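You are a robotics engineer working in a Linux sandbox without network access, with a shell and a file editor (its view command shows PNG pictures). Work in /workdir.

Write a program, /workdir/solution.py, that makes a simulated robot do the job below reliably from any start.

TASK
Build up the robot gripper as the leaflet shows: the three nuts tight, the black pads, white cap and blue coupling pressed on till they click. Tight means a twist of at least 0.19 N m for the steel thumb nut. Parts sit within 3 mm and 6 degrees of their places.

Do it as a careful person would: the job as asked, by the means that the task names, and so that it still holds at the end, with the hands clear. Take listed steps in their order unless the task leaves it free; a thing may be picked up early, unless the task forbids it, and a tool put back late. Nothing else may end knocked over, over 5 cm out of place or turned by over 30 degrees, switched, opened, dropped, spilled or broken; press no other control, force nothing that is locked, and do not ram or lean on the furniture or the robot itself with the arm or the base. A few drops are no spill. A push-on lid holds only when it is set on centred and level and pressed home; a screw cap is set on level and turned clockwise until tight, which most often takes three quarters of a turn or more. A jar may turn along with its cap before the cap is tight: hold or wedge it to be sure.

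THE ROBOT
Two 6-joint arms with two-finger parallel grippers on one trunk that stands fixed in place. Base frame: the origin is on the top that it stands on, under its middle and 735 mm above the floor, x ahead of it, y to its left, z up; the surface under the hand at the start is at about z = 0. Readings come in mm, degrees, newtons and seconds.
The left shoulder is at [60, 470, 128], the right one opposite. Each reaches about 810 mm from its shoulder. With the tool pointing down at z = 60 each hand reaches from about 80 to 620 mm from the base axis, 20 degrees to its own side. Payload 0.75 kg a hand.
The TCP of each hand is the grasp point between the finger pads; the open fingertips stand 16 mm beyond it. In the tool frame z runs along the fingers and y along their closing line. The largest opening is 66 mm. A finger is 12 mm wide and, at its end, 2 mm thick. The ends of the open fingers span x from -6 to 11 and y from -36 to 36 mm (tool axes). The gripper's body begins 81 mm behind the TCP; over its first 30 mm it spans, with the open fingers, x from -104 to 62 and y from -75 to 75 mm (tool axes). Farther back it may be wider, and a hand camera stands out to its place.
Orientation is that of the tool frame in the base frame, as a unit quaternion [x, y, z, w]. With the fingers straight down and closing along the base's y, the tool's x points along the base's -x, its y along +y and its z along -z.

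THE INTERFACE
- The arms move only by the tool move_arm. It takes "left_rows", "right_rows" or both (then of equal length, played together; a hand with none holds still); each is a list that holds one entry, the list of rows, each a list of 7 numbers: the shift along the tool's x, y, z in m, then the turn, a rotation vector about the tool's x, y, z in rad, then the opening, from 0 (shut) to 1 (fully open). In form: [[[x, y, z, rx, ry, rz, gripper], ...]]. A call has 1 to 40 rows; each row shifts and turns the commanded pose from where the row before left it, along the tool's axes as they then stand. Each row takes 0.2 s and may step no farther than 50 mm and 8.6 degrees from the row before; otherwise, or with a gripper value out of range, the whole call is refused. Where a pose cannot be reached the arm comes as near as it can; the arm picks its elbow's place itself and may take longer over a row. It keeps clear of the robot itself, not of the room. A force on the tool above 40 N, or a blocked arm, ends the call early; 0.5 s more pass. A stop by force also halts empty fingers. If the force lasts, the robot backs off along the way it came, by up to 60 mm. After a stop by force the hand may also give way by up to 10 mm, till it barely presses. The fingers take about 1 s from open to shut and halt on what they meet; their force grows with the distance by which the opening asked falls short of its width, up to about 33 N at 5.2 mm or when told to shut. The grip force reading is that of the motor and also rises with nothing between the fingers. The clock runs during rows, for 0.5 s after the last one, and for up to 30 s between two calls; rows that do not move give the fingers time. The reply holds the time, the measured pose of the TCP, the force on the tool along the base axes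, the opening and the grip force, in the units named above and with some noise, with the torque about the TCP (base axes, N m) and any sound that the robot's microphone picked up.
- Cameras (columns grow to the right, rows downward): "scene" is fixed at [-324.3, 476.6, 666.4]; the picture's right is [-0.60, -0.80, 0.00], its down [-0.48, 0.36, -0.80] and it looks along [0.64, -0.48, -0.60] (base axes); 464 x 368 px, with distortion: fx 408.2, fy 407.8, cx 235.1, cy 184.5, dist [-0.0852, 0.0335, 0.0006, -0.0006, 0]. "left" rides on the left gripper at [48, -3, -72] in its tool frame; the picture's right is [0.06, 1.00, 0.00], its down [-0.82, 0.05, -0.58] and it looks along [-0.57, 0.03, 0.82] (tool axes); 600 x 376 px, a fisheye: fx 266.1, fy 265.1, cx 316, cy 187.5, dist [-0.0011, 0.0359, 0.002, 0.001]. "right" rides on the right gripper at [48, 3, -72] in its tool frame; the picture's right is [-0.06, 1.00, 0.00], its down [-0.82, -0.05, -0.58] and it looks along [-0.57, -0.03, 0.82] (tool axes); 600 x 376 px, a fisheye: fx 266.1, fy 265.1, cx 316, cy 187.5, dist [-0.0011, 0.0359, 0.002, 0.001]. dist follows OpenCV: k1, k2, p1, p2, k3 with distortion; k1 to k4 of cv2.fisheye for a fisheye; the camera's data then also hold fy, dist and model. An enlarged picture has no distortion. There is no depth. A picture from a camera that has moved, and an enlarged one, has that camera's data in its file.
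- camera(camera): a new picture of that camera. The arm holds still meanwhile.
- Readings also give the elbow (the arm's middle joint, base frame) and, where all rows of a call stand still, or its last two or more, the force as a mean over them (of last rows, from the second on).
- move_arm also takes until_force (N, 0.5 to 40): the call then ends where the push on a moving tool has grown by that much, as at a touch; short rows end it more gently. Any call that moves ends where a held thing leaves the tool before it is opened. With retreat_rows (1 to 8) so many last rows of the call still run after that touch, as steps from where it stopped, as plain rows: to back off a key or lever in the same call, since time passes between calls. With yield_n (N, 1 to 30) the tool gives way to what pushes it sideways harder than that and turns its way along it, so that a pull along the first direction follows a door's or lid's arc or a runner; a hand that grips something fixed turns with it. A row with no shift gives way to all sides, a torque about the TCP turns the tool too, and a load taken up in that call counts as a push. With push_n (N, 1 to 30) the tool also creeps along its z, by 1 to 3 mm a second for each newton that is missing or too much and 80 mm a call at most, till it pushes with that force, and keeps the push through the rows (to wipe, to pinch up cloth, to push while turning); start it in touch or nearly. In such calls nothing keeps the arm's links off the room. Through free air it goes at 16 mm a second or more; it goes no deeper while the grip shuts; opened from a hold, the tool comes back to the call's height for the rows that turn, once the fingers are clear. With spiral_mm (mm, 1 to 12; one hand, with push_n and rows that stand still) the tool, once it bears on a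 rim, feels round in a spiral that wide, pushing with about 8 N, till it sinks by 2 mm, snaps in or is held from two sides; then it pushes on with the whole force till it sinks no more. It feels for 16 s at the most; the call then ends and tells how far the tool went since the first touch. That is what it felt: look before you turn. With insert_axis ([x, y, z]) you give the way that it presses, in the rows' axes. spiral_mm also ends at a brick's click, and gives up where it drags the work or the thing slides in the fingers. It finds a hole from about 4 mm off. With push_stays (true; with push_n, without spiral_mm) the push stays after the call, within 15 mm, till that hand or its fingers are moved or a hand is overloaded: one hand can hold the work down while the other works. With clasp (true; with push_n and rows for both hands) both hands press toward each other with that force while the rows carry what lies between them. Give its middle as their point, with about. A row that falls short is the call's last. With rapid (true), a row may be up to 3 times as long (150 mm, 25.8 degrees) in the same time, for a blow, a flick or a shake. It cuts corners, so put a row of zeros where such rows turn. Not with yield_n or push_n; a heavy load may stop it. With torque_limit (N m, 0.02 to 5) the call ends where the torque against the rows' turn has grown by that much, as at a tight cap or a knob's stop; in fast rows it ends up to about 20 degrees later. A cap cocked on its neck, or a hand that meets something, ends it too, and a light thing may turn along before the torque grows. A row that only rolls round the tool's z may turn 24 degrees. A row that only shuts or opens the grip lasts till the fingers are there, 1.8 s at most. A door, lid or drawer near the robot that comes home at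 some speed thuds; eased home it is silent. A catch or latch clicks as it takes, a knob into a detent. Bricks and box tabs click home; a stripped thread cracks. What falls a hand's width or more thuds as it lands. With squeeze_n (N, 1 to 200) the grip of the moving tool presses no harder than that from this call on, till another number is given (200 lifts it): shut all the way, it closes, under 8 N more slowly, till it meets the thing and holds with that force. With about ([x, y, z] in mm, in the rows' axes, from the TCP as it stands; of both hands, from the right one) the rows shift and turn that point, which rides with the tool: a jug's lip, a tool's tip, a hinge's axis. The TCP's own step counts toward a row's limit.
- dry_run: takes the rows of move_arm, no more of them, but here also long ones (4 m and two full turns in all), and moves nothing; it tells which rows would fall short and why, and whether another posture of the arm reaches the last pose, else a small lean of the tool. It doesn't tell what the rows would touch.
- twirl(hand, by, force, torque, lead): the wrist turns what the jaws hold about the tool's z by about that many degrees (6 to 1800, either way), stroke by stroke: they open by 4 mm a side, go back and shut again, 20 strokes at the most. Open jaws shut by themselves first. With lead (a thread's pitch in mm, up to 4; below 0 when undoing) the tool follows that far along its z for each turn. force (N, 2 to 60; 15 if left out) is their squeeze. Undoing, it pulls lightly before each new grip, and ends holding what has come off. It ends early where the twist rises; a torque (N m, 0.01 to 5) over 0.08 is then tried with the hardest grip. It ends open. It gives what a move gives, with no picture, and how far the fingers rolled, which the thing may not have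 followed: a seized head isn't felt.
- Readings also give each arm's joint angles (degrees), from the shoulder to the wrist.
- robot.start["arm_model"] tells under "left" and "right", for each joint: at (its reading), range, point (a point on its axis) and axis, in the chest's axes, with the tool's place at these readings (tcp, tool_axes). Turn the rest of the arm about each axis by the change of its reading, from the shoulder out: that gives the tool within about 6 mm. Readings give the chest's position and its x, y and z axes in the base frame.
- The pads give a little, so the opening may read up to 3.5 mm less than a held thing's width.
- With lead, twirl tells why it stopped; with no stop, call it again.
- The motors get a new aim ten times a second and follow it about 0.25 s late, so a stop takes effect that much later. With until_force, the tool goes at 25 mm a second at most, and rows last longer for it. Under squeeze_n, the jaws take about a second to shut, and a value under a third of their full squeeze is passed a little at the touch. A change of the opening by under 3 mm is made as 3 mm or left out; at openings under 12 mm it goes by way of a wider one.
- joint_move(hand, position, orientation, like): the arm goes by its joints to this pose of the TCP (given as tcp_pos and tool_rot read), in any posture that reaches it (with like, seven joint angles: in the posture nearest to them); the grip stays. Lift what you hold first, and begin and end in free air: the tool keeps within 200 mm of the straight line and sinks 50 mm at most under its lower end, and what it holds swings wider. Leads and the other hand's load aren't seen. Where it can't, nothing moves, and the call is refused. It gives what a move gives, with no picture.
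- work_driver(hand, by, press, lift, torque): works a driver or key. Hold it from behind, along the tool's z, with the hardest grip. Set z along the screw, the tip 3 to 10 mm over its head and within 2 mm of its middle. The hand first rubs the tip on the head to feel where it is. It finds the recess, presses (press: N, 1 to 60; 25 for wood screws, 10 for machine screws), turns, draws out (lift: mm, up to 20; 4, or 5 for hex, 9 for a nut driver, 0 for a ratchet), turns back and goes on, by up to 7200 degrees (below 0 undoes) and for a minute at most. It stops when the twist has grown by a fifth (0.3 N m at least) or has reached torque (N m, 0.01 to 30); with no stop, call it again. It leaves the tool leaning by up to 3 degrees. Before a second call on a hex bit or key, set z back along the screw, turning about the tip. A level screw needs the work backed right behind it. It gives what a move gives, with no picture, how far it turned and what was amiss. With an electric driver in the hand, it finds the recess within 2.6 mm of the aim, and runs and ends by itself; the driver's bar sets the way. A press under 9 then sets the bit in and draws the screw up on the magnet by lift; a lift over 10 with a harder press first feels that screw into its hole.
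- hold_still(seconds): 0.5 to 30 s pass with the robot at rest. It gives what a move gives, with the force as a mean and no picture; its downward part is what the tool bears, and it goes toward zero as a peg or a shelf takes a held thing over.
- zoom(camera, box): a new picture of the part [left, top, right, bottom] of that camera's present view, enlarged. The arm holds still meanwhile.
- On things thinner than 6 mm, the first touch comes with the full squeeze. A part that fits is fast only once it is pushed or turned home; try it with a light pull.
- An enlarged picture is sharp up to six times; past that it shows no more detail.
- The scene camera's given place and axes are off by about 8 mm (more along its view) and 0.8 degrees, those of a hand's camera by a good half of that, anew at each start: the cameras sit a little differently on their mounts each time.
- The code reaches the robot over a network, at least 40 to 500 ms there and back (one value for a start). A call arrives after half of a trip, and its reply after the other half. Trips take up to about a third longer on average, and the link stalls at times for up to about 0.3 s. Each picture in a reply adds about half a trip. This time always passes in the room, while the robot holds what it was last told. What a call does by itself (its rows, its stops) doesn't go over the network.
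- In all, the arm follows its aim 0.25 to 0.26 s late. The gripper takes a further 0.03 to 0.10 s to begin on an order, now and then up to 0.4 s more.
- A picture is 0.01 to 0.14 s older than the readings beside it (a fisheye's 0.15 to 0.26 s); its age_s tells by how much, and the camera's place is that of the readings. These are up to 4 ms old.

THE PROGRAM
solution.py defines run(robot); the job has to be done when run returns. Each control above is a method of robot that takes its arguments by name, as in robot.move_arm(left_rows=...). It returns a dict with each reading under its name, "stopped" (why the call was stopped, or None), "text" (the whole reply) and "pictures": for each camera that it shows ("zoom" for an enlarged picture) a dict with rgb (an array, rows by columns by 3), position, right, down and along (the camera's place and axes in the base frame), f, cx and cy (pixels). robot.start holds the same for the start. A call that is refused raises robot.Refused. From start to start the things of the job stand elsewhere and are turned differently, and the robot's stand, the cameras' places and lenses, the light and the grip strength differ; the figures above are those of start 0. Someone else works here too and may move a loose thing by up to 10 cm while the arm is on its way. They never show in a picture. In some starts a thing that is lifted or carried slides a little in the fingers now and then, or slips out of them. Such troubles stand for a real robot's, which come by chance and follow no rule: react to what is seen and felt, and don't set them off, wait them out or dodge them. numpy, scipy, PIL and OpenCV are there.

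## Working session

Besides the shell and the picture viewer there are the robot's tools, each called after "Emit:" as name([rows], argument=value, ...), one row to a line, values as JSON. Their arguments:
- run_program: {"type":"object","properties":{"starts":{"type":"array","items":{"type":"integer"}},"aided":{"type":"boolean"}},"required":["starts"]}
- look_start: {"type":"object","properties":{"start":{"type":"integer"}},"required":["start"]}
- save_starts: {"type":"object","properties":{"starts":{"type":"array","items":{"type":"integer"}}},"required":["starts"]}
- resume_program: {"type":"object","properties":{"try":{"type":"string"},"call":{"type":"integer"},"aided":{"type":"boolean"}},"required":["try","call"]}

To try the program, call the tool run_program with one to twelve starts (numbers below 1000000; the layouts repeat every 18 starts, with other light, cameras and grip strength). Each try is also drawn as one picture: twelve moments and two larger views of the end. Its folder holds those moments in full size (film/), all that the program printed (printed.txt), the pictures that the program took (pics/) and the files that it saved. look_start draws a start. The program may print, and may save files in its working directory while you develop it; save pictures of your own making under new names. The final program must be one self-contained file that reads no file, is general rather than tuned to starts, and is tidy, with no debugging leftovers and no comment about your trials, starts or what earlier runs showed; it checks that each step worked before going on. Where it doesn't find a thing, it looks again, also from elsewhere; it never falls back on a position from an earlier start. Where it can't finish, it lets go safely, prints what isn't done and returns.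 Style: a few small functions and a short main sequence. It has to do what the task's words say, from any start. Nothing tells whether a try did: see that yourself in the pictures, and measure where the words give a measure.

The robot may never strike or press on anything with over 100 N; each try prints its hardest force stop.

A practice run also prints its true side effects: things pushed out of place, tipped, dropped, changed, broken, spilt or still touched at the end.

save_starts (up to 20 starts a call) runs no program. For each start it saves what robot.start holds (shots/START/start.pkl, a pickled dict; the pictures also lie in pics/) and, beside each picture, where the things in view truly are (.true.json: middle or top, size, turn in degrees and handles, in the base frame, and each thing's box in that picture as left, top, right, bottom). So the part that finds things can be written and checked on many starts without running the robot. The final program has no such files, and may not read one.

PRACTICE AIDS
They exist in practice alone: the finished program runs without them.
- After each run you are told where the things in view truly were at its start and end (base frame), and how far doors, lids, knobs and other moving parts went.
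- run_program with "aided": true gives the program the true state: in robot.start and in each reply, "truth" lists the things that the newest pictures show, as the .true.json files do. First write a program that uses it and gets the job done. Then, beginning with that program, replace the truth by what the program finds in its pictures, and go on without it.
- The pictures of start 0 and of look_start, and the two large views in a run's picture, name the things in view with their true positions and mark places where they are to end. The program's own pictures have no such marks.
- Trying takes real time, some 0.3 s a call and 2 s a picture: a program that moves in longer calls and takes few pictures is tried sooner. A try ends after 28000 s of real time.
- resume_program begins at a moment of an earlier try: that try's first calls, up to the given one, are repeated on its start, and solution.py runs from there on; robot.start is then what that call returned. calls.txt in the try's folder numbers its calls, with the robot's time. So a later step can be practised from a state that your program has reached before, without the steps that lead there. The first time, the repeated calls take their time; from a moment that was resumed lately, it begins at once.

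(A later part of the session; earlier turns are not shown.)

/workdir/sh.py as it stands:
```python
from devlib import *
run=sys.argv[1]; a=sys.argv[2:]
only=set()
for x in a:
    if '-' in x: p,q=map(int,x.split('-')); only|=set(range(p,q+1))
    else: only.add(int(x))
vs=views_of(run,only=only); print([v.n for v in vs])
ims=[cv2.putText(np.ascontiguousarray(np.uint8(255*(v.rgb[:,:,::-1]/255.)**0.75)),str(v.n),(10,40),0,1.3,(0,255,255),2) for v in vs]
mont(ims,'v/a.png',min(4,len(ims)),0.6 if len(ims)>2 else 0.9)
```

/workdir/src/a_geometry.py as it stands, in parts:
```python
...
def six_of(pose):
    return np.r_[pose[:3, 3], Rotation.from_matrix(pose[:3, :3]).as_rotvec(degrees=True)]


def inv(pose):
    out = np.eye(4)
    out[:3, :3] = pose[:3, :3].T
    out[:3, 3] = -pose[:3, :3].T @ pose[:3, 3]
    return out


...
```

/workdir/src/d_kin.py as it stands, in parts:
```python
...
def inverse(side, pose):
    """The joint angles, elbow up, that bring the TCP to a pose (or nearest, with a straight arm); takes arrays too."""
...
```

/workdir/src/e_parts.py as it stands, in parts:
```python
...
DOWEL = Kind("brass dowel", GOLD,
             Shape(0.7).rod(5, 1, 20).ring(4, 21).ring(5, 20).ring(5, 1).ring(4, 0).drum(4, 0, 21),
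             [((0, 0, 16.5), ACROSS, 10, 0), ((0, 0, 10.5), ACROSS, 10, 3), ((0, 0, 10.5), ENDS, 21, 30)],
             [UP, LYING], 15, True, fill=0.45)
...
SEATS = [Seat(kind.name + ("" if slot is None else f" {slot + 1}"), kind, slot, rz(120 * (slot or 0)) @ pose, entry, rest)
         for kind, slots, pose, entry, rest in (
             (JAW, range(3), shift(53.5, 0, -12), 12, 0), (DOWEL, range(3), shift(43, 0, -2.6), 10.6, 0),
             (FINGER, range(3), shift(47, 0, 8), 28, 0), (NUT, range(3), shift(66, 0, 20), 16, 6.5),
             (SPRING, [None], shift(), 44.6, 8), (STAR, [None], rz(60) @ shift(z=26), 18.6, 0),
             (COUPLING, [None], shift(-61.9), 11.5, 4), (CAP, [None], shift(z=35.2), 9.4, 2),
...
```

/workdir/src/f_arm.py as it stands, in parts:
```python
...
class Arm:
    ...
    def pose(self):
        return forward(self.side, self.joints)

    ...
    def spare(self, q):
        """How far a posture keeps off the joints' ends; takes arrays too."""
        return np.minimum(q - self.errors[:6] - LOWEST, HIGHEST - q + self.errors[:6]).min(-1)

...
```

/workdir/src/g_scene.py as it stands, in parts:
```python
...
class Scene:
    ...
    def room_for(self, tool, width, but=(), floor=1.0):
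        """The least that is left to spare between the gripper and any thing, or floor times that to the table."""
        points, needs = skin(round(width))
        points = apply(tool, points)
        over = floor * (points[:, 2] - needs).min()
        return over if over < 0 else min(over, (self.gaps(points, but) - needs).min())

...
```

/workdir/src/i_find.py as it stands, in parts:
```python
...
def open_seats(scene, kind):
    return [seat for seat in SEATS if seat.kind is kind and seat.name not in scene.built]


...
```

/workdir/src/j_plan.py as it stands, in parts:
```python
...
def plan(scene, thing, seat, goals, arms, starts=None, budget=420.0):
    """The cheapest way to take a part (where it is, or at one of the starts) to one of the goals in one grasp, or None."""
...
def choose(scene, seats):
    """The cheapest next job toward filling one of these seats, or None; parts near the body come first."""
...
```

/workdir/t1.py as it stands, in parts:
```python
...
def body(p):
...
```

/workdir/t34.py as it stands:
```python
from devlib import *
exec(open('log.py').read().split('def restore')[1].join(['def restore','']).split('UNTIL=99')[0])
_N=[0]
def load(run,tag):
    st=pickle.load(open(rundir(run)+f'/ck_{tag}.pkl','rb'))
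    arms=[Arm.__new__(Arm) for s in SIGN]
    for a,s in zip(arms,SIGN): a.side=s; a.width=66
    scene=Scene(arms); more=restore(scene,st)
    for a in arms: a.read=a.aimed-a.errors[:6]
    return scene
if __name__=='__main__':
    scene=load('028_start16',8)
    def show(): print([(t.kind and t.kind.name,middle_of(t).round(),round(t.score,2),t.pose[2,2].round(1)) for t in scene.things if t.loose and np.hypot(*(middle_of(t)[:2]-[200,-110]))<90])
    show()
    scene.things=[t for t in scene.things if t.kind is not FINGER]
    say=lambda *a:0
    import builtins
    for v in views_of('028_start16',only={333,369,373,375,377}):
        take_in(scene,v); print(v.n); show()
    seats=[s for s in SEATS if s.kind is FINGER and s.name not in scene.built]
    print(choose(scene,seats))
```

Emit:
run_program(starts=[54,55,56,57,58,59,60,61,62,63,64,65])

```text
start 54: the program ran to its end; ended at 2046 s after 961 calls; force stops 0; side effects: none; picture: runs/035_start54/film.png
truly, at the start (base frame, mm): base jaw middle [220.0, 97.0, 24.0], turned 54.0 degrees; brass dowel middle [421.0, 1.0, 11.0], turned -7.0 degrees; gripper finger middle [338.0, 81.0, 8.0], turned 155.0 degrees; base jaw middle [118.0, 67.0, 24.0], turned 112.0 degrees; brass dowel middle [414.0, -269.0, 11.0], turned 69.0 degrees; gripper finger middle [134.0, 195.0, 8.0], turned 8.0 degrees; base jaw middle [123.0, 291.0, 24.0], turned 121.0 degrees; brass dowel middle [401.0, -82.0, 11.0], turned -19.0 degrees; gripper finger middle [289.0, 229.0, 8.0], turned -119.0 degrees; ejector spring middle [406.0, 132.0, 13.0], turned 19.0 degrees; ejector star middle [482.0, 225.0, 4.0], turned 20.0 degrees; steel thumb nut middle [342.0, -416.0, 8.0], turned 156.0 degrees; grip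 pad middle [432.0, -189.0, 8.0], turned 59.0 degrees; steel thumb nut middle [448.0, -361.0, 8.0], turned 74.0 degrees; grip pad middle [351.0, -350.0, 8.0], turned -129.0 degrees; steel thumb nut middle [343.0, -165.0, 8.0], turned 56.0 degrees
truly, at the end (base frame, mm): base jaw middle [339.0, -20.0, 70.0], turned 0.0 degrees; brass dowel middle [328.0, -20.0, 66.0], turned 22.0 degrees; gripper finger middle [262.0, -61.0, 73.0], turned -120.0 degrees; base jaw middle [258.0, 26.0, 70.0], turned 120.0 degrees; brass dowel middle [264.0, -57.0, 66.0], turned 96.0 degrees; gripper finger middle [332.0, -21.0, 73.0], turned 0.0 degrees; base jaw middle [258.0, -67.0, 70.0], turned -120.0 degrees; brass dowel middle [264.0, 17.0, 66.0], turned 43.0 degrees; gripper finger middle [261.0, 20.0, 73.0], turned 119.0 degrees; ejector spring middle [285.0, -20.0, 71.0], turned -138.0 degrees; ejector star middle [277.0, -20.0, 88.0], turned -91.0 degrees; steel thumb nut middle [252.0, 37.0, 85.0], turned -165.0 degrees; grip pad middle [311.0, -21.0, 91.0], turned -39.0 degrees; steel thumb nut middle [252.0, -77.0, 85.0], turned 116.0 degrees; grip pad middle [272.0, 2.0, 91.0], turned -58.0 degrees; steel thumb nut middle [351.0, -20.0, 85.0], turned 58.0 degrees
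The gripper is built up.

start 55: the program ran to its end; ended at 1976 s after 948 calls; force stops 0; side effects: none; picture: runs/035_start55/film.png
truly, at the start (base frame, mm): base jaw middle [374.0, 139.0, 24.0], turned 76.0 degrees; brass dowel middle [416.0, -14.0, 11.0], turned 96.0 degrees; gripper finger middle [328.0, 226.0, 8.0], turned 81.0 degrees; base jaw middle [195.0, 94.0, 24.0], turned -116.0 degrees; brass dowel middle [290.0, 85.0, 11.0], turned -114.0 degrees; gripper finger middle [221.0, 199.0, 8.0], turned 132.0 degrees; base jaw middle [79.0, 256.0, 24.0], turned 28.0 degrees; brass dowel middle [260.0, -126.0, 11.0], turned 5.0 degrees; gripper finger middle [168.0, 299.0, 8.0], turned 1.0 degrees; ejector spring middle [354.0, 46.0, 13.0], turned -131.0 degrees; ejector star middle [429.0, 311.0, 4.0], turned -175.0 degrees; steel thumb nut middle [475.0, -195.0, 8.0], turned 110.0 degrees; grip pad middle [358.0, -191.0, 8.0], turned 89.0 degrees; steel thumb nut middle [449.0, -309.0, 8.0], turned -88.0 degrees; grip pad middle [199.0, -336.0, 8.0], turned 121.0 degrees; steel thumb nut middle [183.0, -70.0, 8.0], turned 154.0 degrees
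truly, at the end (base frame, mm): base jaw middle [258.0, 27.0, 70.0], turned 120.0 degrees; brass dowel middle [328.0, -20.0, 66.0], turned 82.0 degrees; gripper finger middle [332.0, -20.0, 73.0], turned 0.0 degrees; base jaw middle [339.0, -20.0, 70.0], turned -1.0 degrees; brass dowel middle [264.0, 17.0, 66.0], turned 110.0 degrees; gripper finger middle [262.0, 21.0, 73.0], turned 120.0 degrees; base jaw middle [258.0, -67.0, 70.0], turned -120.0 degrees; brass dowel middle [264.0, -57.0, 66.0], turned -9.0 degrees; gripper finger middle [262.0, -61.0, 73.0], turned -120.0 degrees; ejector spring middle [286.0, -20.0, 71.0], turned -24.0 degrees; ejector star middle [289.0, -27.0, 88.0], turned 30.0 degrees; steel thumb nut middle [351.0, -20.0, 85.0], turned 95.0 degrees; grip pad middle [272.0, 3.0, 91.0], turned 152.0 degrees; steel thumb nut middle [252.0, 37.0, 85.0], turned -43.0 degrees; grip pad middle [311.0, -20.0, 91.0], turned -30.0 degrees; steel thumb nut middle [252.0, -77.0, 85.0], turned 167.0 degrees
The gripper is built up.

start 56: the program ran to its end; ended at 2784 s after 1142 calls; force stops 0; side effects: none; picture: runs/035_start56/film.png
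truly, at the start (base frame, mm): base jaw middle [117.0, -180.0, 24.0], turned 150.0 degrees; brass dowel middle [175.0, -256.0, 11.0], turned 19.0 degrees; gripper finger middle [399.0, 49.0, 8.0], turned -106.0 degrees; base jaw middle [155.0, -19.0, 24.0], turned -124.0 degrees; brass dowel middle [323.0, -151.0, 11.0], turned 109.0 degrees; gripper finger middle [171.0, -109.0, 8.0], turned 179.0 degrees; base jaw middle [165.0, 225.0, 24.0], turned 161.0 degrees; brass dowel middle [404.0, -359.0, 11.0], turned 76.0 degrees; gripper finger middle [480.0, 293.0, 8.0], turned -109.0 degrees; ejector spring middle [373.0, -25.0, 13.0], turned -98.0 degrees; ejector star middle [364.0, 242.0, 4.0], turned 131.0 degrees; steel thumb nut middle [369.0, -303.0, 8.0], turned -85.0 degrees; grip pad middle [324.0, 99.0, 8.0], turned -146.0 degrees; steel thumb nut middle [438.0, -268.0, 8.0], turned 176.0 degrees; grip pad middle [381.0, -238.0, 8.0], turned 89.0 degrees; steel thumb nut middle [328.0, -384.0, 8.0], turned 148.0 degrees
truly, at the end (base frame, mm): base jaw middle [258.0, 27.0, 70.0], turned 120.0 degrees; brass dowel middle [264.0, 17.0, 66.0], turned 65.0 degrees; gripper finger middle [332.0, -20.0, 73.0], turned 0.0 degrees; base jaw middle [258.0, -67.0, 70.0], turned -121.0 degrees; brass dowel middle [328.0, -20.0, 66.0], turned 76.0 degrees; gripper finger middle [262.0, -61.0, 73.0], turned -119.0 degrees; base jaw middle [339.0, -20.0, 70.0], turned 0.0 degrees; brass dowel middle [264.0, -57.0, 66.0], turned 122.0 degrees; gripper finger middle [261.0, 21.0, 73.0], turned 120.0 degrees; ejector spring middle [284.0, -20.0, 71.0], turned 31.0 degrees; ejector star middle [289.0, -27.0, 88.0], turned 29.0 degrees; steel thumb nut middle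 [252.0, 37.0, 85.0], turned -16.0 degrees; grip pad middle [311.0, -20.0, 91.0], turned 179.0 degrees; steel thumb nut middle [351.0, -20.0, 85.0], turned -172.0 degrees; grip pad middle [272.0, -43.0, 91.0], turned -146.0 degrees; steel thumb nut middle [252.0, -77.0, 85.0], turned 179.0 degrees
The gripper is built up.

start 57: the program ran to its end; ended at 2734 s after 1097 calls; force stops 7, the hardest at 50 N; side effects: none; picture: runs/035_start57/film.png
truly, at the start (base frame, mm): base jaw middle [441.0, 113.0, 24.0], turned -62.0 degrees; brass dowel middle [455.0, -151.0, 11.0], turned -41.0 degrees; gripper finger middle [88.0, -123.0, 8.0], turned 17.0 degrees; base jaw middle [87.0, 160.0, 24.0], turned -94.0 degrees; brass dowel middle [341.0, -342.0, 11.0], turned 128.0 degrees; gripper finger middle [200.0, 139.0, 8.0], turned 70.0 degrees; base jaw middle [317.0, 247.0, 24.0], turned -124.0 degrees; brass dowel middle [240.0, -130.0, 11.0], turned 117.0 degrees; gripper finger middle [352.0, 173.0, 8.0], turned -86.0 degrees; ejector spring middle [289.0, -361.0, 13.0], turned 48.0 degrees; ejector star middle [392.0, -104.0, 4.0], turned -105.0 degrees; steel thumb nut middle [167.0, 22.0, 8.0], turned -153.0 degrees; grip pad middle [444.0, -363.0, 8.0], turned 129.0 degrees; steel thumb nut middle [333.0, -225.0, 8.0], turned -179.0 degrees; grip pad middle [474.0, -310.0, 8.0], turned -112.0 degrees; steel thumb nut middle [443.0, -210.0, 8.0], turned 44.0 degrees
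truly, at the end (base frame, mm): base jaw middle [258.0, -67.0, 70.0], turned -120.0 degrees; brass dowel middle [328.0, -20.0, 66.0], turned -70.0 degrees; gripper finger middle [333.0, -20.0, 73.0], turned 0.0 degrees; base jaw middle [339.0, -20.0, 70.0], turned 0.0 degrees; brass dowel middle [263.0, 17.0, 66.0], turned -158.0 degrees; gripper finger middle [261.0, 21.0, 73.0], turned 119.0 degrees; base jaw middle [258.0, 26.0, 70.0], turned 120.0 degrees; brass dowel middle [264.0, -58.0, 66.0], turned 117.0 degrees; gripper finger middle [261.0, -62.0, 73.0], turned -120.0 degrees; ejector spring middle [284.0, -21.0, 71.0], turned 72.0 degrees; ejector star middle [277.0, -20.0, 88.0], turned -90.0 degrees; steel thumb nut middle [351.0, -20.0, 85.0], turned 174.0 degrees; grip pad middle [312.0, -20.0, 91.0], turned 177.0 degrees; steel thumb nut middle [252.0, 37.0, 85.0], turned -160.0 degrees; grip pad middle [272.0, -43.0, 91.0], turned -80.0 degrees; steel thumb nut middle [252.0, -78.0, 85.0], turned 59.0 degrees
The gripper is built up.

start 58: the program ran to its end; ended at 2248 s after 881 calls; force stops 0; side effects: none; picture: runs/035_start58/film.png
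truly, at the start (base frame, mm): base jaw middle [382.0, -40.0, 24.0], turned 63.0 degrees; brass dowel middle [399.0, -261.0, 11.0], turned -153.0 degrees; gripper finger middle [380.0, -132.0, 8.0], turned 21.0 degrees; base jaw middle [159.0, 98.0, 24.0], turned -41.0 degrees; brass dowel middle [284.0, -359.0, 11.0], turned 117.0 degrees; gripper finger middle [273.0, 240.0, 8.0], turned -91.0 degrees; base jaw middle [339.0, 229.0, 24.0], turned -23.0 degrees; brass dowel middle [189.0, -324.0, 11.0], turned 39.0 degrees; gripper finger middle [427.0, 147.0, 8.0], turned 100.0 degrees; ejector spring middle [348.0, -197.0, 13.0], turned 88.0 degrees; ejector star middle [317.0, 138.0, 4.0], turned -12.0 degrees; steel thumb nut middle [446.0, -151.0, 8.0], turned 96.0 degrees; grip pad middle [443.0, -63.0, 8.0], turned -27.0 degrees; steel thumb nut middle [259.0, -115.0, 8.0], turned -28.0 degrees; grip pad middle [439.0, 9.0, 8.0], turned 155.0 degrees; steel thumb nut middle [154.0, -253.0, 8.0], turned 0.0 degrees
truly, at the end (base frame, mm): base jaw middle [258.0, -66.0, 70.0], turned -120.0 degrees; brass dowel middle [264.0, 17.0, 66.0], turned -97.0 degrees; gripper finger middle [380.0, -132.0, 8.0], turned 21.0 degrees; base jaw middle [258.0, 26.0, 70.0], turned 120.0 degrees; brass dowel middle [359.0, -256.0, 11.0], turned 99.0 degrees; gripper finger middle [273.0, 240.0, 8.0], turned -91.0 degrees; base jaw middle [339.0, -20.0, 70.0], turned 0.0 degrees; brass dowel middle [189.0, -324.0, 11.0], turned 39.0 degrees; gripper finger middle [427.0, 147.0, 8.0], turned 100.0 degrees; ejector spring middle [348.0, -197.0, 13.0], turned 88.0 degrees; ejector star middle [317.0, 138.0, 4.0], turned -12.0 degrees; steel thumb nut middle [446.0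, -151.0, 8.0], turned 96.0 degrees; grip pad middle [443.0, -63.0, 8.0], turned -27.0 degrees; steel thumb nut middle [259.0, -115.0, 8.0], turned -28.0 degrees; grip pad middle [439.0, 9.0, 8.0], turned 155.0 degrees; steel thumb nut middle [154.0, -253.0, 8.0], turned 0.0 degrees
Not done: brass dowel 1, brass dowel 3, red finger 1, red finger 2, red finger 3, thumb nut 1, thumb nut 2, thumb nut 3, spring, yellow star, blue coupling, white cap, black pad 1, black pad 2, black pad 3

start 59: the program ran to its end; ended at 2448 s after 1032 calls; force stops 0; side effects: none; picture: runs/035_start59/film.png
truly, at the start (base frame, mm): base jaw middle [142.0, 28.0, 24.0], turned 176.0 degrees; brass dowel middle [384.0, -291.0, 11.0], turned 96.0 degrees; gripper finger middle [92.0, 180.0, 8.0], turned -68.0 degrees; base jaw middle [369.0, 75.0, 24.0], turned 7.0 degrees; brass dowel middle [428.0, -84.0, 11.0], turned 178.0 degrees; gripper finger middle [305.0, 195.0, 8.0], turned -176.0 degrees; base jaw middle [361.0, 254.0, 24.0], turned -34.0 degrees; brass dowel middle [184.0, -128.0, 11.0], turned -149.0 degrees; gripper finger middle [263.0, 271.0, 8.0], turned 163.0 degrees; ejector spring middle [224.0, 139.0, 13.0], turned 137.0 degrees; ejector star middle [397.0, 153.0, 4.0], turned 3.0 degrees; steel thumb nut middle [110.0, -331.0, 8.0], turned -62.0 degrees; grip pad middle [190.0, -227.0, 8.0], turned -150.0 degrees; steel thumb nut middle [419.0, -37.0, 8.0], turned -50.0 degrees; grip pad middle [367.0, -190.0, 8.0], turned -18.0 degrees; steel thumb nut middle [333.0, -345.0, 8.0], turned 157.0 degrees
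truly, at the end (base frame, mm): base jaw middle [258.0, 26.0, 70.0], turned 120.0 degrees; brass dowel middle [264.0, 17.0, 66.0], turned 173.0 degrees; gripper finger middle [262.0, -61.0, 73.0], turned -121.0 degrees; base jaw middle [339.0, -20.0, 70.0], turned -1.0 degrees; brass dowel middle [264.0, -57.0, 66.0], turned -169.0 degrees; gripper finger middle [262.0, 20.0, 73.0], turned 119.0 degrees; base jaw middle [258.0, -67.0, 70.0], turned -121.0 degrees; brass dowel middle [328.0, -20.0, 66.0], turned 150.0 degrees; gripper finger middle [332.0, -20.0, 73.0], turned -1.0 degrees; ejector spring middle [286.0, -21.0, 71.0], turned -9.0 degrees; ejector star middle [277.0, -20.0, 88.0], turned -90.0 degrees; steel thumb nut middle [252.0, -77.0, 85.0], turned -91.0 degrees; grip pad middle [272.0, -43.0, 91.0], turned -167.0 degrees; steel thumb nut middle [252.0, 37.0, 85.0], turned -53.0 degrees; grip pad middle [311.0, -20.0, 91.0], turned -38.0 degrees; steel thumb nut middle [351.0, -20.0, 85.0], turned 172.0 degrees
The gripper is built up.

start 60: the program ran to its end; ended at 2440 s after 1087 calls; force stops 0; side effects: none; picture: runs/035_start60/film.png
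truly, at the start (base frame, mm): base jaw middle [200.0, 237.0, 24.0], turned 10.0 degrees; brass dowel middle [426.0, 6.0, 11.0], turned 93.0 degrees; gripper finger middle [375.0, 58.0, 8.0], turned 42.0 degrees; base jaw middle [431.0, 141.0, 24.0], turned 122.0 degrees; brass dowel middle [109.0, -257.0, 11.0], turned -109.0 degrees; gripper finger middle [135.0, 121.0, 8.0], turned 6.0 degrees; base jaw middle [309.0, 171.0, 24.0], turned -132.0 degrees; brass dowel middle [373.0, -226.0, 11.0], turned -117.0 degrees; gripper finger middle [363.0, 314.0, 8.0], turned -122.0 degrees; ejector spring middle [331.0, -368.0, 13.0], turned -176.0 degrees; ejector star middle [476.0, 286.0, 4.0], turned -70.0 degrees; steel thumb nut middle [150.0, -64.0, 8.0], turned 160.0 degrees; grip pad middle [250.0, -129.0, 8.0], turned 97.0 degrees; steel thumb nut middle [378.0, -88.0, 8.0], turned 121.0 degrees; grip pad middle [159.0, 54.0, 8.0], turned -174.0 degrees; steel thumb nut middle [223.0, 72.0, 8.0], turned -38.0 degrees
truly, at the end (base frame, mm): base jaw middle [258.0, -67.0, 70.0], turned -120.0 degrees; brass dowel middle [328.0, -20.0, 66.0], turned 120.0 degrees; gripper finger middle [332.0, -21.0, 73.0], turned 0.0 degrees; base jaw middle [258.0, 26.0, 70.0], turned 120.0 degrees; brass dowel middle [263.0, 17.0, 66.0], turned -80.0 degrees; gripper finger middle [261.0, 21.0, 73.0], turned 120.0 degrees; base jaw middle [339.0, -20.0, 70.0], turned 0.0 degrees; brass dowel middle [264.0, -57.0, 66.0], turned -104.0 degrees; gripper finger middle [262.0, -60.0, 73.0], turned -119.0 degrees; ejector spring middle [285.0, -21.0, 71.0], turned -133.0 degrees; ejector star middle [289.0, -14.0, 88.0], turned 150.0 degrees; steel thumb nut middle [351.0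, -20.0, 85.0], turned 130.0 degrees; grip pad middle [311.0, -21.0, 91.0], turned -67.0 degrees; steel thumb nut middle [252.0, -77.0, 85.0], turned -179.0 degrees; grip pad middle [272.0, -42.0, 91.0], turned -78.0 degrees; steel thumb nut middle [252.0, 37.0, 85.0], turned -53.0 degrees
The gripper is built up.

start 61: the program ran to its end; ended at 2277 s after 923 calls; force stops 0; side effects: none; picture: runs/035_start61/film.png
truly, at the start (base frame, mm): base jaw middle [220.0, 283.0, 24.0], turned -111.0 degrees; brass dowel middle [470.0, -246.0, 11.0], turned -72.0 degrees; gripper finger middle [410.0, 85.0, 8.0], turned 16.0 degrees; base jaw middle [434.0, -30.0, 24.0], turned -9.0 degrees; brass dowel middle [372.0, 36.0, 11.0], turned -176.0 degrees; gripper finger middle [116.0, 85.0, 8.0], turned 170.0 degrees; base jaw middle [147.0, -13.0, 24.0], turned 114.0 degrees; brass dowel middle [508.0, -277.0, 11.0], turned 112.0 degrees; gripper finger middle [69.0, 165.0, 8.0], turned -178.0 degrees; ejector spring middle [385.0, -174.0, 13.0], turned 60.0 degrees; ejector star middle [243.0, 180.0, 4.0], turned 159.0 degrees; steel thumb nut middle [395.0, -299.0, 8.0], turned 106.0 degrees; grip pad middle [454.0, -291.0, 8.0], turned 135.0 degrees; steel thumb nut middle [233.0, -379.0, 8.0], turned -65.0 degrees; grip pad middle [449.0, -134.0, 8.0], turned 91.0 degrees; steel thumb nut middle [140.0, -85.0, 8.0], turned -43.0 degrees
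truly, at the end (base frame, mm): base jaw middle [339.0, -20.0, 70.0], turned 0.0 degrees; brass dowel middle [264.0, 17.0, 66.0], turned 32.0 degrees; gripper finger middle [262.0, -61.0, 73.0], turned -120.0 degrees; base jaw middle [258.0, -67.0, 70.0], turned -121.0 degrees; brass dowel middle [328.0, -20.0, 66.0], turned -58.0 degrees; gripper finger middle [262.0, 21.0, 73.0], turned 119.0 degrees; base jaw middle [258.0, 27.0, 70.0], turned 120.0 degrees; brass dowel middle [264.0, -57.0, 66.0], turned 159.0 degrees; gripper finger middle [332.0, -20.0, 73.0], turned 0.0 degrees; ejector spring middle [285.0, -21.0, 71.0], turned 100.0 degrees; ejector star middle [289.0, -13.0, 88.0], turned 150.0 degrees; steel thumb nut middle [252.0, -77.0, 85.0], turned 115.0 degrees; grip pad middle [273.0, -43.0, 91.0], turned -137.0 degrees; steel thumb nut middle [252.0, 37.0, 85.0], turned -37.0 degrees; grip pad middle [272.0, 2.0, 91.0], turned 152.0 degrees; steel thumb nut middle [351.0, -20.0, 85.0], turned -98.0 degrees
The gripper is built up.

start 62: the program ran to its end; ended at 2202 s after 961 calls; force stops 0; side effects: none; picture: runs/035_start62/film.png
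truly, at the start (base frame, mm): base jaw middle [347.0, -129.0, 24.0], turned -129.0 degrees; brass dowel middle [184.0, -21.0, 11.0], turned 36.0 degrees; gripper finger middle [307.0, 315.0, 8.0], turned -138.0 degrees; base jaw middle [125.0, -1.0, 24.0], turned -144.0 degrees; brass dowel middle [142.0, -314.0, 11.0], turned -178.0 degrees; gripper finger middle [417.0, 295.0, 8.0], turned 46.0 degrees; base jaw middle [337.0, 105.0, 24.0], turned -69.0 degrees; brass dowel middle [347.0, -182.0, 11.0], turned -29.0 degrees; gripper finger middle [188.0, 180.0, 8.0], turned 64.0 degrees; ejector spring middle [126.0, -109.0, 13.0], turned -45.0 degrees; ejector star middle [424.0, 192.0, 4.0], turned -57.0 degrees; steel thumb nut middle [412.0, -225.0, 8.0], turned -42.0 degrees; grip pad middle [277.0, 77.0, 8.0], turned 34.0 degrees; steel thumb nut middle [307.0, -440.0, 8.0], turned 71.0 degrees; grip pad middle [344.0, -301.0, 8.0], turned -171.0 degrees; steel thumb nut middle [417.0, -22.0, 8.0], turned -156.0 degrees
truly, at the end (base frame, mm): base jaw middle [258.0, -67.0, 70.0], turned -120.0 degrees; brass dowel middle [263.0, 17.0, 66.0], turned 156.0 degrees; gripper finger middle [332.0, -21.0, 73.0], turned 0.0 degrees; base jaw middle [258.0, 26.0, 70.0], turned 120.0 degrees; brass dowel middle [328.0, -20.0, 66.0], turned 138.0 degrees; gripper finger middle [261.0, 20.0, 73.0], turned 118.0 degrees; base jaw middle [339.0, -20.0, 70.0], turned 0.0 degrees; brass dowel middle [263.0, -57.0, 66.0], turned -16.0 degrees; gripper finger middle [261.0, -61.0, 73.0], turned -120.0 degrees; ejector spring middle [285.0, -20.0, 71.0], turned -38.0 degrees; ejector star middle [277.0, -20.0, 88.0], turned -90.0 degrees; steel thumb nut middle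 [351.0, -20.0, 85.0], turned -30.0 degrees; grip pad middle [271.0, -43.0, 91.0], turned -122.0 degrees; steel thumb nut middle [252.0, 37.0, 85.0], turned 127.0 degrees; grip pad middle [311.0, -20.0, 91.0], turned 178.0 degrees; steel thumb nut middle [252.0, -77.0, 85.0], turned -163.0 degrees
The gripper is built up.

start 63: the program ran to its end; ended at 1919 s after 820 calls; force stops 5, the hardest at 46 N; side effects: finger is still touched; jaw thumb nut is still touched; picture: runs/035_start63/film.png
truly, at the start (base frame, mm): base jaw middle [423.0, 244.0, 24.0], turned 108.0 degrees; brass dowel middle [397.0, -15.0, 11.0], turned -93.0 degrees; gripper finger middle [145.0, -54.0, 8.0], turned 85.0 degrees; base jaw middle [368.0, 144.0, 24.0], turned 127.0 degrees; brass dowel middle [284.0, -422.0, 11.0], turned -172.0 degrees; gripper finger middle [201.0, -120.0, 8.0], turned 172.0 degrees; base jaw middle [316.0, 291.0, 24.0], turned -89.0 degrees; brass dowel middle [382.0, -296.0, 11.0], turned -128.0 degrees; gripper finger middle [428.0, 88.0, 8.0], turned 84.0 degrees; ejector spring middle [342.0, -278.0, 13.0], turned 128.0 degrees; ejector star middle [249.0, 130.0, 4.0], turned 95.0 degrees; steel thumb nut middle [158.0, -263.0, 8.0], turned 4.0 degrees; grip pad middle [330.0, -393.0, 8.0], turned 61.0 degrees; steel thumb nut middle [171.0, -411.0, 8.0], turned -80.0 degrees; grip pad middle [347.0, 75.0, 8.0], turned -11.0 degrees; steel thumb nut middle [446.0, -290.0, 8.0], turned -161.0 degrees
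truly, at the end (base frame, mm): base jaw middle [419.0, -95.0, 24.0], turned 22.0 degrees; brass dowel middle [326.0, -22.0, 66.0], turned 97.0 degrees; gripper finger middle [413.0, -97.0, 27.0], turned 21.0 degrees; base jaw middle [258.0, 27.0, 70.0], turned 119.0 degrees; brass dowel middle [264.0, 17.0, 66.0], turned -85.0 degrees; gripper finger middle [262.0, -61.0, 74.0], turned -119.0 degrees; base jaw middle [258.0, -67.0, 70.0], turned -120.0 degrees; brass dowel middle [264.0, -57.0, 66.0], turned -98.0 degrees; gripper finger middle [262.0, 21.0, 73.0], turned 120.0 degrees; ejector spring middle [342.0, -278.0, 13.0], turned 128.0 degrees; ejector star middle [249.0, 131.0, 4.0], turned 99.0 degrees; steel thumb nut middle [252.0, 37.0, 85.0], turned 8.0 degrees; grip pad middle [330.0, -393.0, 8.0], turned 61.0 degrees; steel thumb nut middle [171.0, -411.0, 8.0], turned -80.0 degrees; grip pad middle [341.0, 41.0, 8.0], turned 79.0 degrees; steel thumb nut middle [430.0, -91.0, 39.0], turned -120.0 degrees
Not done: thumb nut 1, thumb nut 3, spring, yellow star, blue coupling, white cap, black pad 1, black pad 2, black pad 3

start 64: the program ran to its end; ended at 2280 s after 1028 calls; force stops 0; side effects: none; picture: runs/035_start64/film.png
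truly, at the start (base frame, mm): base jaw middle [351.0, -111.0, 24.0], turned -138.0 degrees; brass dowel middle [384.0, 43.0, 11.0], turned -168.0 degrees; gripper finger middle [232.0, 112.0, 8.0], turned 85.0 degrees; base jaw middle [229.0, 318.0, 24.0], turned -156.0 degrees; brass dowel middle [87.0, -171.0, 11.0], turned 144.0 degrees; gripper finger middle [156.0, 210.0, 8.0], turned 134.0 degrees; base jaw middle [141.0, 134.0, 24.0], turned -9.0 degrees; brass dowel middle [431.0, -314.0, 11.0], turned -128.0 degrees; gripper finger middle [307.0, 277.0, 8.0], turned 90.0 degrees; ejector spring middle [319.0, 112.0, 13.0], turned -10.0 degrees; ejector star middle [506.0, 241.0, 4.0], turned 53.0 degrees; steel thumb nut middle [311.0, -364.0, 8.0], turned 82.0 degrees; grip pad middle [152.0, 55.0, 8.0], turned -29.0 degrees; steel thumb nut middle [198.0, -121.0, 8.0], turned -30.0 degrees; grip pad middle [380.0, -246.0, 8.0], turned 72.0 degrees; steel thumb nut middle [390.0, -306.0, 8.0], turned 13.0 degrees
truly, at the end (base frame, mm): base jaw middle [258.0, -67.0, 70.0], turned -121.0 degrees; brass dowel middle [264.0, 17.0, 66.0], turned 175.0 degrees; gripper finger middle [332.0, -20.0, 73.0], turned -1.0 degrees; base jaw middle [339.0, -20.0, 70.0], turned -1.0 degrees; brass dowel middle [264.0, -57.0, 66.0], turned 117.0 degrees; gripper finger middle [262.0, -61.0, 73.0], turned -120.0 degrees; base jaw middle [258.0, 26.0, 70.0], turned 120.0 degrees; brass dowel middle [328.0, -20.0, 66.0], turned -143.0 degrees; gripper finger middle [262.0, 21.0, 73.0], turned 122.0 degrees; ejector spring middle [284.0, -21.0, 71.0], turned -172.0 degrees; ejector star middle [277.0, -20.0, 88.0], turned -90.0 degrees; steel thumb nut middle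 [252.0, 37.0, 85.0], turned 110.0 degrees; grip pad middle [272.0, -43.0, 91.0], turned -173.0 degrees; steel thumb nut middle [351.0, -20.0, 85.0], turned -59.0 degrees; grip pad middle [273.0, 3.0, 91.0], turned 154.0 degrees; steel thumb nut middle [252.0, -77.0, 85.0], turned 26.0 degrees
The gripper is built up.

start 65: the program crashed; ended at 3442 s after 1700 calls; force stops 1, the hardest at 40 N; side effects: none; picture: runs/035_start65/film.png
truly, at the start (base frame, mm): base jaw middle [279.0, 130.0, 24.0], turned -126.0 degrees; brass dowel middle [274.0, 68.0, 11.0], turned -60.0 degrees; gripper finger middle [438.0, 189.0, 8.0], turned -168.0 degrees; base jaw middle [119.0, 216.0, 24.0], turned 81.0 degrees; brass dowel middle [79.0, -66.0, 11.0], turned 117.0 degrees; gripper finger middle [337.0, 176.0, 8.0], turned 91.0 degrees; base jaw middle [154.0, 109.0, 24.0], turned 129.0 degrees; brass dowel middle [172.0, 47.0, 5.0], turned -4.0 degrees; gripper finger middle [200.0, 311.0, 8.0], turned 158.0 degrees; ejector spring middle [466.0, -211.0, 13.0], turned 62.0 degrees; ejector star middle [152.0, 27.0, 4.0], turned 88.0 degrees; steel thumb nut middle [456.0, -413.0, 8.0], turned 1.0 degrees; grip pad middle [268.0, -127.0, 8.0], turned 134.0 degrees; steel thumb nut middle [193.0, -110.0, 8.0], turned -104.0 degrees; grip pad middle [421.0, -13.0, 8.0], turned -90.0 degrees; steel thumb nut middle [352.0, -99.0, 8.0], turned -62.0 degrees
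truly, at the end (base frame, mm): base jaw middle [339.0, -20.0, 70.0], turned 0.0 degrees; brass dowel middle [328.0, -20.0, 66.0], turned 41.0 degrees; gripper finger middle [262.0, 21.0, 73.0], turned 120.0 degrees; base jaw middle [258.0, -67.0, 70.0], turned -120.0 degrees; gripper finger middle [262.0, -61.0, 73.0], turned -120.0 degrees; base jaw middle [258.0, 27.0, 70.0], turned 119.0 degrees; brass dowel middle [264.0, -57.0, 66.0], turned -160.0 degrees; gripper finger middle [332.0, -20.0, 73.0], turned 0.0 degrees; ejector spring middle [285.0, -20.0, 71.0], turned 80.0 degrees; ejector star middle [289.0, -27.0, 88.0], turned 30.0 degrees; steel thumb nut middle [252.0, 37.0, 85.0], turned 21.0 degrees; grip pad middle [268.0, -127.0, 8.0], turned 134.0 degrees; steel thumb nut middle [351.0, -20.0, 85.0], turned -89.0 degrees; grip pad middle [311.0, -20.0, 91.0], turned 35.0 degrees; steel thumb nut middle [252.0, -77.0, 85.0], turned 30.0 degrees; grip pad middle [272.0, -43.0, 91.0], turned -103.0 degrees
call limit
```

```bash
cd /workdir; cat > lx.sh <<'E'
#!/bin/bash
# lx.sh RUN from to pattern width
awk -v a=$2 -v b=$3 -F'[][]' '$2>=a && $2<=b' runs/$1/log.txt | grep -E "${4:-==|MISHAP|stray|BLOCK}" | sed 's/np.float64//g; s/array//g; s/  */ /g; s/; the commanded pose.*//' | cut -c1-${5:-130}
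E
chmod +x lx.sh; ./lx.sh 035_start58 150 330 "==|MISHAP|stray|BLOCK|seen|closer|shut|inspect" | head -50
```

```text
[153] shut 23.4 of 24 33.3 off [0.7 0.48 0.04]
[167] BLOCKED [0. 0.]
[179] BLOCKED [0.4 0. ]
[187] BLOCKED [-0.4 0.69]
[190] MISHAP the part sits badly in the fingers
[199] == base jaw base jaw 3 right 62 [ 87.79 -156.82 23.16]
[201] seen 0.91 [ 90.51 -156.87 23.32] right cost 63 g27 w24 take 9 tilt 16 open 12 put 27 tilt 16 open 12
[204] closer 0.82 [ 0.47 -0.6 0. 0.2 0.43 0. ] z -0.7 up [-0. 0. 1.]
[207] shut 23.4 of 24 33.4 off [-0.42 -0.29 -0.74]
[220] BLOCKED [0. 0.]
[232] BLOCKED [0.35 0.2 ]
[242] BLOCKED [0.69 0.4 ]
[274] BLOCKED [-0. -1.2]
[294] BLOCKED [1.2 0. ]
[295] MISHAP the part does not go into its seat
[304] == base jaw base jaw 3 left 71 [ 90.97 -154.78 23.73]
[307] seen 0.92 [ 92.38 -156.54 21.97] left cost 73 g27 w24 take 16 tilt 16 open 12 put 30 tilt 16 open 8
[310] closer 0.87 [-0.79 0.89 1.89 -0.11 -0.07 -0.21] z -3.3 up [-0. 0. 1.]
[316] shut 23.4 of 24 32.8 off [-0.38 0.21 0.42]
```

```bash
cd /workdir && ./lx.sh 035_start58 330 900 "==|MISHAP|stray|BLOCK|seen|inspect|CHECKPOINT [0-9]+ " 100 | awk '{k=$0; sub(/^\[[0-9]+\]/,"",k); gsub(/[-0-9. ]/,"",k); c[k]++; if(c[k]<=5) print}' | head -44; ./lx.sh 035_start58 60 345 "lower [0-9]|==" 110 | awk 'NR<=3 || /lower 9/ || /==/' | head -24
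```

```text
[331] inspect [ 0.46 -0.42 -1.31 -0.38 0.3 -0.15] 0.77 0.99 30
[331] CHECKPOINT 3 t 768.5 712.4 cpu 141 mem 218 04:03:49
[331] == brass dowel brass dowel 3 right 23 [ 393.79 -261.62 10.55]
[334] seen 0.63 [ 394.62 -262.23 10.57] right cost 22 g14 w10 take 0 tilt 0 open 12 put 9 tilt 0 ope
[343] MISHAP the part sits badly in the fingers
[352] == brass dowel brass dowel 3 right 22 [ 437.13 -235.26 10.63]
[354] seen 0.65 [ 437.2 -235.82 10.66] right cost 23 g14 w10 take 0 tilt 0 open 12 put 9 tilt 0 open
[364] MISHAP the part sits badly in the fingers
[373] == brass dowel brass dowel 2 left 22 [150. -80. 10.5]
[376] seen 0.95 [152.24 -74.51 10.19] left cost 22 g14 w10 take 0 tilt 0 open 12 put 9 tilt 0 open 1
[399] inspect [ 0.16 0.11 0.75 0.08 -0.01 0. ] 0.8 0.85 20
[399] CHECKPOINT 4 t 965.8 913.2 cpu 200 mem 218 04:08:05
[399] == brass dowel brass dowel 3 right 23 [ 278.54 -359.12 10.63]
[402] seen 0.78 [ 279.18 -359.31 10.57] right cost 22 g14 w10 take 0 tilt 0 open 12 put 9 tilt 0 ope
[410] MISHAP the part sits badly in the fingers
[419] == brass dowel brass dowel 3 right 22 [150. -80. 10.5]
[421] seen 1.05 [153.48 -73.15 9.95] right cost 23 g14 w10 take 0 tilt 0 open 12 put 9 tilt 0 open 1
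[430] MISHAP the part sits badly in the fingers
[439] == brass dowel brass dowel 3 right 23 [ 352.59 -257.57 10.42]
[441] seen 0.7 [ 353.22 -256.98 10.52] right cost 23 g14 w10 take 0 tilt 0 open 12 put 9 tilt 0 open
[449] MISHAP the part sits badly in the fingers
[460] seen 0.66 [ 91.41 -154.38 10.44] right cost 23 g14 w10 take 0 tilt 0 open 12 put 9 tilt 0 open
[479] seen 0.69 [131.74 46.34 10.65] right cost 23 g14 w10 take 0 tilt 0 open 12 put 9 tilt 0 open 1
[501] seen 0.68 [ 354.98 -254.21 10.62] right cost 23 g14 w10 take 0 tilt 0 open 12 put 9 tilt 0 ope
[521] seen 0.63 [ 354.19 -255.99 10.44] right cost 23 g14 w10 take 1 tilt 0 open 12 put 9 tilt 0 ope
[540] seen 0.62 [ 354.81 -256.16 10.45] right cost 23 g14 w10 take 1 tilt 0 open 12 put 9 tilt 0 ope
[71] == base jaw base jaw 2 left 32 [153.24 97.28 21.97]
[92] lower 9.0 [ 0.09 0.39 8.98 -0.01 -1.07] [0.9, -1.3, 1.6] False
[93] lower 5.0 [-0.13 0.21 7.06 -0.1 -1.03] [-0.9, -0.2, 8.7] False
[97] == base jaw base jaw 1 left 48 [334.92 227.85 23.69]
[119] lower 9.0 [-0.2 -0.11 8.44 0.07 -1.16] [1.1, -1.6, 0.8] False
[124] == base jaw None right 148 [376.74 -39.71 22.85]
[144] == base jaw base jaw 3 right 28 [130. 40. 23.65]
[167] lower 9.0 [-1.64 -0.11 14.02 -0.05 1.11] [-1.8, -3.3, 16.8] False
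[178] lower 9.0 [ 0.33 -0.43 13.77 -0.27 0.13] [-2.2, -4.6, 15.8] False
[186] lower 9.0 [-1.09 -0.04 13.81 -0.02 0.47] [-1.0, -0.3, 16.0] False
[199] == base jaw base jaw 3 right 62 [ 87.79 -156.82 23.16]
[220] lower 9.0 [-2.37 -0.78 14.51 -0.44 0.4 ] [-1.9, -2.5, 10.8] False
[231] lower 9.0 [-1.37 -0.53 12.93 -0.52 1.01] [-2.5, -2.7, 11.3] False
[241] lower 9.0 [ 0.39 0.07 12.67 -0.55 1.02] [-1.3, -3.7, 12.9] False
[273] lower 9.0 [-0.27 -0.66 13.53 -0.04 0.11] [-1.9, -3.7, 11.4] False
[294] lower 9.0 [ 1.06 0.33 16.74 0.02 0.66] [-2.5, -3.9, 23.7] False
[304] == base jaw base jaw 3 left 71 [ 90.97 -154.78 23.73]
[326] lower 9.0 [-0.74 -0.98 10.22 -0.39 0.03] [1.0, 0.2, 4.4] False
[331] == brass dowel brass dowel 3 right 23 [ 393.79 -261.62 10.55]
```

```bash
cd /workdir && ./lx.sh 035_start58 334 351 "closer|shut|held|off|MISHAP" 150; cat > t58.py <<'E'
from t34 import *
scene=load('035_start58',3)
seat=open_seats(scene,DOWEL)[2]; job=choose(scene,[seat]); way=plan(scene,job.thing,seat,job.goals,[job.arm]); tool=way.put.part@way.grasp.tool
print(job.arm.side,tool[:3,3],tool[:3,0],inverse(job.arm.side,tool).round(),job.arm.spare(inverse(job.arm.side,tool)),[round(scene.room_for(tool,w),1) for w in (8.5,14,22)])
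print({k:six_of(inv(next(s for s in SEATS if s.name==k).pose)@v).round(1).tolist() for k,v in scene.built.items()},six_of(scene.body.pose))
for a in scene.arms: print(a.errors)
E
python3 t58.py; python3 sh.py 035_start58 163-166 183-186 338-343 >/dev/null
```

```text
[337] closer 0.83 [-0.14 -0.01 -1.37 -0.07 -0.08 0. ] z 1.4 up [-0. 0. 1.]
[341] shut 8.4 of 10 32.4 off [-0.27 -0.1 0.04]
[343] held [(([ 0.83, 0.03, 0.38, 0.18, 0.79, -0. ]), 0.52), (([ 4.51, 0.35, -7.1 , 0.02, -0.35, -0.01]), 0.77)]
[343] MISHAP the part sits badly in the fingers
[346] held [(([ 0.04, 0.09, -0.13, 0.02, -0.05, 0.04]), 0.79), (([ 0.1 , 0.09, -0.26, 0.03, -0.12, 0.06]), 0.78)]
right [262.15 -55.84  86.54] [-0.52 -0.85 -0.  ] [64. 24. 84.  0. 72.  5.] 40.23413289804869 [np.float64(2.8), np.float64(2.8), np.float64(2.8)]
{'base jaw 2': [-0.5, -0.0, 0.0, 0.0, 0.0, 0.1], 'base jaw 1': [0.4, 0.1, 0.0, 0.0, 0.0, 0.2], 'base jaw 3': [0.1, 0.0, 0.0, 0.0, 0.0, -1.3]} [281.81 -21.12  58.38   0.14   0.13  -0.16]
[-0.55 -0.21 -0.39  1.85  1.76 -1.74  3.97  0.37  6.6  -0.09 -0.37 -0.07]
[ -0.05  -0.05  -0.14  -0.38   1.76  -2.11  -2.73   1.43 -19.29   0.01   0.29   0.17]
```

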